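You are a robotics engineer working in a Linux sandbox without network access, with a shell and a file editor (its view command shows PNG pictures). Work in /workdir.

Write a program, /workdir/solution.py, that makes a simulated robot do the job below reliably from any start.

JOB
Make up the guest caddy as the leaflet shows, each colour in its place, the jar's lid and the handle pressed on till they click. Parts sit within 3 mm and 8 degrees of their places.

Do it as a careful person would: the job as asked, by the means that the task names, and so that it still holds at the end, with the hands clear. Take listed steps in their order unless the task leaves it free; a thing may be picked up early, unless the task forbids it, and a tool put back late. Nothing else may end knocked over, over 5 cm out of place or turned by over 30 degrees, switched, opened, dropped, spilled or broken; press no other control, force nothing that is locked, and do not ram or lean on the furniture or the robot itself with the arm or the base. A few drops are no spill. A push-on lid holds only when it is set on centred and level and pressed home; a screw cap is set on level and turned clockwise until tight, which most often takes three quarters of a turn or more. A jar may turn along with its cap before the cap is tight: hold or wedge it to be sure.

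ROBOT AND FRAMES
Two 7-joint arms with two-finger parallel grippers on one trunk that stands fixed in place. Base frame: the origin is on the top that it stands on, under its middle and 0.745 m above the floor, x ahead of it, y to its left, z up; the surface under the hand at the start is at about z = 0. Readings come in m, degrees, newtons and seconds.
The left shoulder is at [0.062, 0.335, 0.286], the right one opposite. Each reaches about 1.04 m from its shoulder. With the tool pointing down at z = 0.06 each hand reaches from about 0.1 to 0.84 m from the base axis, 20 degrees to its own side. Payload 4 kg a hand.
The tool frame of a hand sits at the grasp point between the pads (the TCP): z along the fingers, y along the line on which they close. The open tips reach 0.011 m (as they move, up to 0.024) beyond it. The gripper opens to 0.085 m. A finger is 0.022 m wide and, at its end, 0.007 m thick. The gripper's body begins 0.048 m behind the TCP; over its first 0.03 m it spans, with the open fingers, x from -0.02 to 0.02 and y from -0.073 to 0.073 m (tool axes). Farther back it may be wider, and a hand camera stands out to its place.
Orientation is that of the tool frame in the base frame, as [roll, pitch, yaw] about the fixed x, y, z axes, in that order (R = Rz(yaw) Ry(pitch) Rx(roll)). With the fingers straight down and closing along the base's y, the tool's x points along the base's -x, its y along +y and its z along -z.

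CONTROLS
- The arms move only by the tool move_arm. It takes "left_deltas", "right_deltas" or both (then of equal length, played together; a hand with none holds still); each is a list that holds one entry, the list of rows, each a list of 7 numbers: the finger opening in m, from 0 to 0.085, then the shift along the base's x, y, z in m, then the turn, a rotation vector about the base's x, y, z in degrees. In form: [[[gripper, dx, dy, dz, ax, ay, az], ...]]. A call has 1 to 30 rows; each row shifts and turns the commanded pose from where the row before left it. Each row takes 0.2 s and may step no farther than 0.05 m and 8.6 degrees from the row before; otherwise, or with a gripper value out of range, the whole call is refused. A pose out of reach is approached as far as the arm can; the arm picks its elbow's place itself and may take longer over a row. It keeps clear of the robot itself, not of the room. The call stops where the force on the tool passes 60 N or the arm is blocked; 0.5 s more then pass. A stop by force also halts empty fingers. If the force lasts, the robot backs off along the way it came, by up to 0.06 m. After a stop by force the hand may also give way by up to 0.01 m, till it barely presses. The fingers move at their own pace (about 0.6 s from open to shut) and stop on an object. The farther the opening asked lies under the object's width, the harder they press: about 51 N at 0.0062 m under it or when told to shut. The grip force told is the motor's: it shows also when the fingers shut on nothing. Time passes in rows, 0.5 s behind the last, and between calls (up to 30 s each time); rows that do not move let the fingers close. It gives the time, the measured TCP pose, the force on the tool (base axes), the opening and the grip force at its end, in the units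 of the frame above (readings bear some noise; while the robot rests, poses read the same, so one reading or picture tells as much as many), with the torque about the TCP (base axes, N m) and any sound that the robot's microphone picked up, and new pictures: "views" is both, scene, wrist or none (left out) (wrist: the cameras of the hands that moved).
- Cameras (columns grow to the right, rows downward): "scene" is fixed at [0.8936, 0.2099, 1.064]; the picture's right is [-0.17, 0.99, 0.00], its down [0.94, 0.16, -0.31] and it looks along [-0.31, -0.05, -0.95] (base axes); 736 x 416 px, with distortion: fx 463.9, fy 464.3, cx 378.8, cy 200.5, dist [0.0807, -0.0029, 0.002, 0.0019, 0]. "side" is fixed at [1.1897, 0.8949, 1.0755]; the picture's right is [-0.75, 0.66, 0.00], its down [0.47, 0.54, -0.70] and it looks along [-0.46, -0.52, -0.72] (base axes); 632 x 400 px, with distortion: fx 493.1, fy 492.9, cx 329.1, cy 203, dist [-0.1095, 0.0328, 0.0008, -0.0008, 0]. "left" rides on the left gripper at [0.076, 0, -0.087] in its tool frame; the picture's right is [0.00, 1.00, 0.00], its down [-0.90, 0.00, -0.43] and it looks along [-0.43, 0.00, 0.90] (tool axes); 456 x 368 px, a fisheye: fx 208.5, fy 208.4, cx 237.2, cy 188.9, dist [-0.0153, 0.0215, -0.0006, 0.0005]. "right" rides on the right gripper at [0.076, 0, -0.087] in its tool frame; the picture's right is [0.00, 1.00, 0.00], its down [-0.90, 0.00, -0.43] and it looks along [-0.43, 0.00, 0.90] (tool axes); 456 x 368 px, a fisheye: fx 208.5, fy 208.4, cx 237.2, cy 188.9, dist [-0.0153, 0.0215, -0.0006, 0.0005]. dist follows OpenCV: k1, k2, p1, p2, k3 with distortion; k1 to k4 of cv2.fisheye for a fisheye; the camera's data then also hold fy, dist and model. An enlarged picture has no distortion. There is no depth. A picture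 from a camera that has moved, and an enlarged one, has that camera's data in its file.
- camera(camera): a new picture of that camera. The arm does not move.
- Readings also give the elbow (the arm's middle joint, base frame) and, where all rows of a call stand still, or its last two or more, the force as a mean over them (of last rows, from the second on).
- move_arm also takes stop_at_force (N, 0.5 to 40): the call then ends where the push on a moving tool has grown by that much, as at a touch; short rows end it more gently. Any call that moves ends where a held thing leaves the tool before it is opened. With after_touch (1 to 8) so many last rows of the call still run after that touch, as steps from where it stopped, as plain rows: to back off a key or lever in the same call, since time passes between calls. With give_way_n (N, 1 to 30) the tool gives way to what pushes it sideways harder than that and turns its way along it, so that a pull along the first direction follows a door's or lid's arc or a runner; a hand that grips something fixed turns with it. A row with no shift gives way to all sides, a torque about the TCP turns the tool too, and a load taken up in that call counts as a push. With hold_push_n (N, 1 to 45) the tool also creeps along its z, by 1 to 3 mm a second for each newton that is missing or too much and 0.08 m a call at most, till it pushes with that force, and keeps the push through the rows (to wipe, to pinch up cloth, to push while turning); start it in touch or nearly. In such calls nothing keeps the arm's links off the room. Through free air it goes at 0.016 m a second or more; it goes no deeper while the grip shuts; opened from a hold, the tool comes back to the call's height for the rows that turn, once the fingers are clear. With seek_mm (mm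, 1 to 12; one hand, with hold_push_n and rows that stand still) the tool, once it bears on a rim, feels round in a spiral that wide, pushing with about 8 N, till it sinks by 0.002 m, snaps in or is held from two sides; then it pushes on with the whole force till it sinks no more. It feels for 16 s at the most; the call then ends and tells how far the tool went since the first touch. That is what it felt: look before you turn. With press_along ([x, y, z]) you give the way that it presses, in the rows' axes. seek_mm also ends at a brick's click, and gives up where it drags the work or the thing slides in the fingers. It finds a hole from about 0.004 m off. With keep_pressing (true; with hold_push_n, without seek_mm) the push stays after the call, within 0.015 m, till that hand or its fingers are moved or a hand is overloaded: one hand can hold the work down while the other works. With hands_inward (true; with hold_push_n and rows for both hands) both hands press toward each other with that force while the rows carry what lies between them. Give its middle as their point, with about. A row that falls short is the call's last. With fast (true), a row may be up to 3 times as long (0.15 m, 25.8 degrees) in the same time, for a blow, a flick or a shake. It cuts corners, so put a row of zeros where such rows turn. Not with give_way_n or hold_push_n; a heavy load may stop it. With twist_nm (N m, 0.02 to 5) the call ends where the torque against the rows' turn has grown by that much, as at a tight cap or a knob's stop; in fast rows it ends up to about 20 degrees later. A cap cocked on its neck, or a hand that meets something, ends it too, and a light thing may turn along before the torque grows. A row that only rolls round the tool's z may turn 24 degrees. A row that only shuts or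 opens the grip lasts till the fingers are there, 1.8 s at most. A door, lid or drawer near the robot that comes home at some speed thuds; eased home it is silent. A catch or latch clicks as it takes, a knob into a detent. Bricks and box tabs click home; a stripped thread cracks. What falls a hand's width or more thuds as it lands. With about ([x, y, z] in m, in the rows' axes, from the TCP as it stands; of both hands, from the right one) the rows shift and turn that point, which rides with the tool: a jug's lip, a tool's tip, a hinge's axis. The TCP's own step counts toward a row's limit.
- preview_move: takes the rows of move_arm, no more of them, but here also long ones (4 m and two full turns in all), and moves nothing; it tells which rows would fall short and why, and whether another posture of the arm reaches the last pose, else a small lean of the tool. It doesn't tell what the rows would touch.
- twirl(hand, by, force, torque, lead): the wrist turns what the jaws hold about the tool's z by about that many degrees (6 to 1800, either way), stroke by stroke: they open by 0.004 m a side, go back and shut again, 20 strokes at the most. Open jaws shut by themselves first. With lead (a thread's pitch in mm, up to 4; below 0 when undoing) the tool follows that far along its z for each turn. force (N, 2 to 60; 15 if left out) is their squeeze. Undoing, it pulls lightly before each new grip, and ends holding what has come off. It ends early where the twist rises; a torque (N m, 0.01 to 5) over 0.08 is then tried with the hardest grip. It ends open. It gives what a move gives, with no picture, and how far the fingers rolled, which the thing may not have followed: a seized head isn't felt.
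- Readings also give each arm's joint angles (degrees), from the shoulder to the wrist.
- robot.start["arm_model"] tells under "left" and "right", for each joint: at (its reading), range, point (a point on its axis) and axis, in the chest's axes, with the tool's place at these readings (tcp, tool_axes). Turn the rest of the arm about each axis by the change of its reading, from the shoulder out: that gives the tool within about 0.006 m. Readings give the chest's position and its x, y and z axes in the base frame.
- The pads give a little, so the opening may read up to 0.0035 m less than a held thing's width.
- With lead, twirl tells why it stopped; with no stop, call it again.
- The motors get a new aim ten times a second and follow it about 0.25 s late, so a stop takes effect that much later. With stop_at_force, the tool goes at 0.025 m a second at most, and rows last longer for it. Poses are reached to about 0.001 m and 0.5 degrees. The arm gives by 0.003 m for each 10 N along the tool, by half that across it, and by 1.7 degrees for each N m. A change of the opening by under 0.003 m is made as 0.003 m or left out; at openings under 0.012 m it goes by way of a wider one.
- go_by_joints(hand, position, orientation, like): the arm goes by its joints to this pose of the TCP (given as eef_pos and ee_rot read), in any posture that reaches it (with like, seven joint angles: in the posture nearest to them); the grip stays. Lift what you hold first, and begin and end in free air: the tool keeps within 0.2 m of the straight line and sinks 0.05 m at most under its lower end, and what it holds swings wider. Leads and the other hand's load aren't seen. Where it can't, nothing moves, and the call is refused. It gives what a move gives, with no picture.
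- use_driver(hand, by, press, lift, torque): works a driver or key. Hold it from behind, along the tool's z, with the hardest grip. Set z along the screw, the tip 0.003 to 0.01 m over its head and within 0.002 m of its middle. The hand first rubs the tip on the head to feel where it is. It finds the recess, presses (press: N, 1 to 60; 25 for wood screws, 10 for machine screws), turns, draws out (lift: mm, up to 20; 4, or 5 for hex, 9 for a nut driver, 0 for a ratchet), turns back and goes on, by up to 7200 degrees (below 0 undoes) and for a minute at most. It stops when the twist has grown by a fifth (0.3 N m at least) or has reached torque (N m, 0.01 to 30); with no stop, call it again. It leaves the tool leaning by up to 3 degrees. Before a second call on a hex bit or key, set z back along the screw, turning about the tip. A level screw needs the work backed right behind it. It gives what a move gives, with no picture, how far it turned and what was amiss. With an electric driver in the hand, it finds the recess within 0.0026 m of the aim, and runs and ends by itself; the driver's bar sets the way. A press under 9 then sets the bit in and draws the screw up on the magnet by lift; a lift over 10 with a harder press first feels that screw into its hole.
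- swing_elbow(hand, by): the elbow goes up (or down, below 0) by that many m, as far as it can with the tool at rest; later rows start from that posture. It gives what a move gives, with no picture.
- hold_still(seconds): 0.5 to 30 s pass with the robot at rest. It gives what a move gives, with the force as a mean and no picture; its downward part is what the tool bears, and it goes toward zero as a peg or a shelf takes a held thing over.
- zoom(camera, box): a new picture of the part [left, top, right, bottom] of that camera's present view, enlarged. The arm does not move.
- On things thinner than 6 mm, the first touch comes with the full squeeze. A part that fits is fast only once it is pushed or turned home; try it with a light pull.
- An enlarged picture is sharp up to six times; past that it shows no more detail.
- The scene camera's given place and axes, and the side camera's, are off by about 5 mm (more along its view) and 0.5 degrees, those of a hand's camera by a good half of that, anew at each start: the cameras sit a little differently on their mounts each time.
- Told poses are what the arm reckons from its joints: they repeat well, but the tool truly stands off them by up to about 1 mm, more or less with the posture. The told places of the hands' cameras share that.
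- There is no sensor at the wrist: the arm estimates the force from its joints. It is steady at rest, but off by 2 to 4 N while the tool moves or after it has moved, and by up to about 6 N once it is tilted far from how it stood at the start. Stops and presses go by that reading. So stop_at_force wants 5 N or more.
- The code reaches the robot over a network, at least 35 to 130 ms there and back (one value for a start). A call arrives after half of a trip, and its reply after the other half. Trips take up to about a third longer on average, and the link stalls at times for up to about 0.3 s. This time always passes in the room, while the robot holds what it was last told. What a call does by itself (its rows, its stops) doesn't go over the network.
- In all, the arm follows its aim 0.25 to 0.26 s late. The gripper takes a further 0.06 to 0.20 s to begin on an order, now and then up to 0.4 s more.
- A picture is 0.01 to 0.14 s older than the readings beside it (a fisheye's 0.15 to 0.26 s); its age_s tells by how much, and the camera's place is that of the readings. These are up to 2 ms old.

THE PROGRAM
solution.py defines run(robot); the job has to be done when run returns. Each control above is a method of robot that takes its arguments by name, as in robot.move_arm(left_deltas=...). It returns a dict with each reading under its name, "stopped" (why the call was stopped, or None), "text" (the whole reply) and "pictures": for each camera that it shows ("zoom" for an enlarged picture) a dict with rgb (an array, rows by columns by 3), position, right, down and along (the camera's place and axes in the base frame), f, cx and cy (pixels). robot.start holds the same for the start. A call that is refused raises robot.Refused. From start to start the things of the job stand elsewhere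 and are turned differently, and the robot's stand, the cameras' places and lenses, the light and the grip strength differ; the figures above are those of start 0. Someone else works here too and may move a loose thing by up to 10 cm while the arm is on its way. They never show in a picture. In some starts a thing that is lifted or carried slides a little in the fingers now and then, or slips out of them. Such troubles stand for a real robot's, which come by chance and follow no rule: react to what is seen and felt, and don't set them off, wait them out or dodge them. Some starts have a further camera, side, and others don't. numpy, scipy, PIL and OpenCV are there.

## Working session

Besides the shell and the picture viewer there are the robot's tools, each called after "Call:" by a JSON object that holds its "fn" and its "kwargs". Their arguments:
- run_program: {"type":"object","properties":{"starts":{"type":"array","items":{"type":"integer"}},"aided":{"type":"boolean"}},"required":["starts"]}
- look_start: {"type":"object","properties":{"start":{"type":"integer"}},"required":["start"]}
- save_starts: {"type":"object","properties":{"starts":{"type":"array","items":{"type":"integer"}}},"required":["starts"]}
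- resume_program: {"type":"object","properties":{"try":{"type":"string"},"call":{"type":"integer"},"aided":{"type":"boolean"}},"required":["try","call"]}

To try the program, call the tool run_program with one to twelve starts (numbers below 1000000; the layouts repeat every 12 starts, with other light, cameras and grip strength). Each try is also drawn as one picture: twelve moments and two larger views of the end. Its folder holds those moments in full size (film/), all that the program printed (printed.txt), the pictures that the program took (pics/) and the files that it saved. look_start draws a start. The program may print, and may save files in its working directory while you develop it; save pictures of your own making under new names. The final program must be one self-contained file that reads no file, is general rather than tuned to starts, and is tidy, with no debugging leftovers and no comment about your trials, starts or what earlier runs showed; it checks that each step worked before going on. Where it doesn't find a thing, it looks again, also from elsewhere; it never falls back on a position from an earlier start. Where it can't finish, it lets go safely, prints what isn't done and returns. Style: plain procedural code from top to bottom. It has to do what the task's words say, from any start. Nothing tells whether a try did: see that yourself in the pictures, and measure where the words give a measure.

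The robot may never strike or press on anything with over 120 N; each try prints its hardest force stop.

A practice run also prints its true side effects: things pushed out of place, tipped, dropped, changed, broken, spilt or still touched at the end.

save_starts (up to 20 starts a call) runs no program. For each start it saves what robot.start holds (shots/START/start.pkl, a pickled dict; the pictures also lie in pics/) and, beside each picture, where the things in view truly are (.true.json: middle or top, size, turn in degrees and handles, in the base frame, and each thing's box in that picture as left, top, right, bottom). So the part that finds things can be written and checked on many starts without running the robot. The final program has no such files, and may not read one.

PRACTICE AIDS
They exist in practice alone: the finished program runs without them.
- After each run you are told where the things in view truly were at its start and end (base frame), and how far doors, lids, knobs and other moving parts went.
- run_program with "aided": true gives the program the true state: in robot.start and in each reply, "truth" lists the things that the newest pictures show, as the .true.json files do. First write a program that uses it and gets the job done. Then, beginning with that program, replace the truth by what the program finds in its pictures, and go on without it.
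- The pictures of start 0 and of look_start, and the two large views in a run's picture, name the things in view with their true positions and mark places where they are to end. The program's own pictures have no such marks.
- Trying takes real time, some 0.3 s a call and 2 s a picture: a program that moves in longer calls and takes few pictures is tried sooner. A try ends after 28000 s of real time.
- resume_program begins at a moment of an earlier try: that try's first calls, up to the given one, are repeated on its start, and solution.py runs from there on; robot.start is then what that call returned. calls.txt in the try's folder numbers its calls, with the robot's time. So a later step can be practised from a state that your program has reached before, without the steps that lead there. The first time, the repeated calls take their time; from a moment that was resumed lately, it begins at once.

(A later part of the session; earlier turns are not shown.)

Call:
{"fn": "run_program", "kwargs": {"starts": [60,57,52,49]}}

```text
start 60: the program ran to its end; ended at 1040 s after 815 calls; force stops 0; side effects: none; picture: runs/039_start60/film.png
truly, at the start (base frame, m): long divider middle [0.668, 0.21, 0.029], turned 90.0 degrees; short divider middle [0.605, -0.045, 0.029], turned 90.0 degrees; short divider middle [0.605, 0.465, 0.029], turned 90.0 degrees; bottle block middle [0.437, 0.005, 0.034], turned 90.0 degrees; bottle block middle [0.437, 0.415, 0.034], turned 90.0 degrees; toothbrush block middle [0.437, -0.095, 0.034], turned 90.0 degrees; soap dish middle [0.667, -0.11, 0.034], turned 174.0 degrees; lavender soap middle [0.665, -0.03, 0.023], turned 90.0 degrees; travel shampoo bottle middle [0.562, -0.194, 0.054], turned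 146.0 degrees; travel conditioner bottle middle [0.688, 0.553, 0.054], turned 137.0 degrees; travel body wash bottle middle [0.644, -0.179, 0.054], turned -74.0 degrees; travel lotion bottle middle [0.492, -0.188, 0.054], turned -65.0 degrees; travel toothbrush middle [0.428, 0.554, 0.076], turned 90.0 degrees; travel toothbrush middle [0.478, 0.602, 0.076], turned 90.0 degrees; bath cap carton middle [0.437, 0.502, 0.047], turned 90.0 degrees; nail kit carton middle [0.522, 0.406, 0.047], turned 90.0 degrees
truly, at the end (base frame, m): long divider middle [0.668, 0.21, 0.029], turned 90.0 degrees; short divider middle [0.605, -0.045, 0.029], turned 90.0 degrees; short divider middle [0.605, 0.465, 0.029], turned 90.0 degrees; bottle block middle [0.437, 0.005, 0.034], turned 90.0 degrees; bottle block middle [0.437, 0.415, 0.034], turned 90.0 degrees; toothbrush block middle [0.437, -0.095, 0.034], turned 90.0 degrees; soap dish middle [0.667, -0.11, 0.034], turned 174.0 degrees; lavender soap middle [0.665, -0.03, 0.023], turned 90.0 degrees; travel shampoo bottle middle [0.562, -0.194, 0.054], turned 146.0 degrees; travel conditioner bottle middle [0.688, 0.553, 0.054], turned 137.0 degrees; travel body wash bottle middle [0.644, -0.179, 0.054], turned -74.0 degrees; travel lotion bottle middle [0.492, -0.188, 0.054], turned -65.0 degrees; travel toothbrush middle [0.428, 0.554, 0.076], turned 90.0 degrees; travel toothbrush middle [0.478, 0.602, 0.076], turned 90.0 degrees; bath cap carton middle [0.435, 0.502, 0.047], turned 90.0 degrees; nail kit carton middle [0.52, 0.406, 0.047], turned 90.0 degrees

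start 57: the program ran to its end; ended at 1049 s after 820 calls; force stops 0; side effects: none; picture: runs/039_start57/film.png
truly, at the start (base frame, m): long divider middle [0.668, 0.21, 0.029], turned 90.0 degrees; short divider middle [0.605, -0.045, 0.029], turned 90.0 degrees; short divider middle [0.605, 0.465, 0.029], turned 90.0 degrees; bottle block middle [0.437, 0.005, 0.034], turned 90.0 degrees; bottle block middle [0.437, 0.415, 0.034], turned 90.0 degrees; toothbrush block middle [0.46, -0.09, 0.034], turned -1.0 degrees; soap dish middle [0.522, -0.005, 0.034], turned 90.0 degrees; lavender soap middle [0.67, -0.085, 0.023], turned -88.0 degrees; travel shampoo bottle middle [0.513, -0.171, 0.054], turned 9.0 degrees; travel conditioner bottle middle [0.619, 0.601, 0.054], turned -84.0 degrees; travel body wash bottle middle [0.362, -0.166, 0.014], turned -88.0 degrees; travel lotion bottle middle [0.613, -0.147, 0.054], turned -30.0 degrees; travel toothbrush middle [0.428, 0.554, 0.076], turned 90.0 degrees; travel toothbrush middle [0.478, 0.602, 0.076], turned 90.0 degrees; bath cap carton middle [0.65, 0.538, 0.047], turned 171.0 degrees; nail kit carton middle [0.665, 0.388, 0.047], turned 92.0 degrees
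truly, at the end (base frame, m): long divider middle [0.668, 0.21, 0.029], turned 90.0 degrees; short divider middle [0.605, -0.045, 0.029], turned 90.0 degrees; short divider middle [0.605, 0.465, 0.029], turned 90.0 degrees; bottle block middle [0.437, 0.005, 0.034], turned 90.0 degrees; bottle block middle [0.437, 0.415, 0.034], turned 90.0 degrees; toothbrush block middle [0.46, -0.09, 0.034], turned -1.0 degrees; soap dish middle [0.522, -0.005, 0.034], turned 90.0 degrees; lavender soap middle [0.67, -0.085, 0.023], turned -88.0 degrees; travel shampoo bottle middle [0.513, -0.171, 0.054], turned 9.0 degrees; travel conditioner bottle middle [0.619, 0.601, 0.054], turned -84.0 degrees; travel body wash bottle middle [0.362, -0.166, 0.014], turned -88.0 degrees; travel lotion bottle middle [0.613, -0.147, 0.054], turned -30.0 degrees; travel toothbrush middle [0.428, 0.554, 0.076], turned 90.0 degrees; travel toothbrush middle [0.478, 0.602, 0.076], turned 90.0 degrees; bath cap carton middle [0.649, 0.538, 0.047], turned 171.0 degrees; nail kit carton middle [0.662, 0.387, 0.047], turned 92.0 degrees

start 52: the program ran to its end; ended at 1046 s after 817 calls; force stops 0; side effects: guest orange carton broken; guest white carton broken; picture: runs/039_start52/film.png
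truly, at the start (base frame, m): long divider middle [0.668, 0.21, 0.029], turned 90.0 degrees; short divider middle [0.605, -0.045, 0.029], turned 90.0 degrees; short divider middle [0.605, 0.465, 0.029], turned 90.0 degrees; bottle block middle [0.437, 0.005, 0.034], turned 90.0 degrees; bottle block middle [0.437, 0.415, 0.034], turned 90.0 degrees; toothbrush block middle [0.537, -0.102, 0.034], turned -94.0 degrees; soap dish middle [0.522, -0.005, 0.034], turned 90.0 degrees; lavender soap middle [0.676, -0.089, 0.023], turned -129.0 degrees; travel shampoo bottle middle [0.673, -0.013, 0.054], turned 43.0 degrees; travel conditioner bottle middle [0.548, 0.567, 0.054], turned -172.0 degrees; travel body wash bottle middle [0.595, -0.17, 0.054], turned 135.0 degrees; travel lotion bottle middle [0.472, -0.165, 0.054], turned 118.0 degrees; travel toothbrush middle [0.428, 0.554, 0.076], turned 90.0 degrees; travel toothbrush middle [0.478, 0.602, 0.076], turned 90.0 degrees; bath cap carton middle [0.437, 0.502, 0.047], turned 90.0 degrees; nail kit carton middle [0.65, 0.439, 0.047], turned 6.0 degrees
truly, at the end (base frame, m): long divider middle [0.668, 0.21, 0.029], turned 90.0 degrees; short divider middle [0.605, -0.045, 0.029], turned 90.0 degrees; short divider middle [0.605, 0.465, 0.029], turned 90.0 degrees; bottle block middle [0.437, 0.005, 0.034], turned 90.0 degrees; bottle block middle [0.437, 0.415, 0.034], turned 90.0 degrees; toothbrush block middle [0.537, -0.102, 0.034], turned -94.0 degrees; soap dish middle [0.522, -0.005, 0.034], turned 90.0 degrees; lavender soap middle [0.676, -0.089, 0.023], turned -129.0 degrees; travel shampoo bottle middle [0.673, -0.013, 0.054], turned 44.0 degrees; travel conditioner bottle middle [0.548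, 0.567, 0.054], turned -172.0 degrees; travel body wash bottle middle [0.595, -0.17, 0.054], turned 135.0 degrees; travel lotion bottle middle [0.472, -0.165, 0.054], turned 118.0 degrees; travel toothbrush middle [0.428, 0.554, 0.076], turned 90.0 degrees; travel toothbrush middle [0.478, 0.602, 0.076], turned 90.0 degrees; bath cap carton middle [0.436, 0.503, 0.047], turned 90.0 degrees; nail kit carton middle [0.641, 0.411, 0.047], turned 6.0 degrees

start 49: the program ran to its end; ended at 992 s after 812 calls; force stops 0; side effects: none; picture: runs/039_start49/film.png
truly, at the start (base frame, m): long divider middle [0.668, 0.21, 0.029], turned 90.0 degrees; short divider middle [0.605, -0.045, 0.029], turned 90.0 degrees; short divider middle [0.605, 0.465, 0.029], turned 90.0 degrees; bottle block middle [0.528, 0.003, 0.034], turned 28.0 degrees; bottle block middle [0.437, 0.415, 0.034], turned 90.0 degrees; toothbrush block middle [0.521, -0.177, 0.034], turned 138.0 degrees; soap dish middle [0.625, -0.183, 0.034], turned -145.0 degrees; lavender soap middle [0.668, -0.016, 0.023], turned 37.0 degrees; travel shampoo bottle middle [0.652, -0.09, 0.054], turned 173.0 degrees; travel conditioner bottle middle [0.438, 0.595, 0.054], turned 166.0 degrees; travel body wash bottle middle [0.45, -0.119, 0.054], turned 58.0 degrees; travel lotion bottle middle [0.567, -0.076, 0.054], turned -40.0 degrees; travel toothbrush middle [0.428, 0.554, 0.076], turned 90.0 degrees; travel toothbrush middle [0.478, 0.602, 0.076], turned 90.0 degrees; bath cap carton middle [0.437, 0.502, 0.047], turned 90.0 degrees; nail kit carton middle [0.522, 0.406, 0.047], turned 90.0 degrees
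truly, at the end (base frame, m): long divider middle [0.668, 0.21, 0.029], turned 90.0 degrees; short divider middle [0.605, -0.045, 0.029], turned 90.0 degrees; short divider middle [0.605, 0.465, 0.029], turned 90.0 degrees; bottle block middle [0.528, 0.003, 0.034], turned 28.0 degrees; bottle block middle [0.437, 0.415, 0.034], turned 90.0 degrees; toothbrush block middle [0.521, -0.177, 0.034], turned 138.0 degrees; soap dish middle [0.625, -0.183, 0.034], turned -145.0 degrees; lavender soap middle [0.668, -0.016, 0.023], turned 37.0 degrees; travel shampoo bottle middle [0.652, -0.09, 0.054], turned 174.0 degrees; travel conditioner bottle middle [0.438, 0.595, 0.054], turned 166.0 degrees; travel body wash bottle middle [0.45, -0.119, 0.054], turned 58.0 degrees; travel lotion bottle middle [0.567, -0.076, 0.054], turned -40.0 degrees; travel toothbrush middle [0.428, 0.554, 0.076], turned 90.0 degrees; travel toothbrush middle [0.478, 0.602, 0.076], turned 90.0 degrees; bath cap carton middle [0.436, 0.501, 0.047], turned 91.0 degrees; nail kit carton middle [0.521, 0.407, 0.047], turned 90.0 degrees
```

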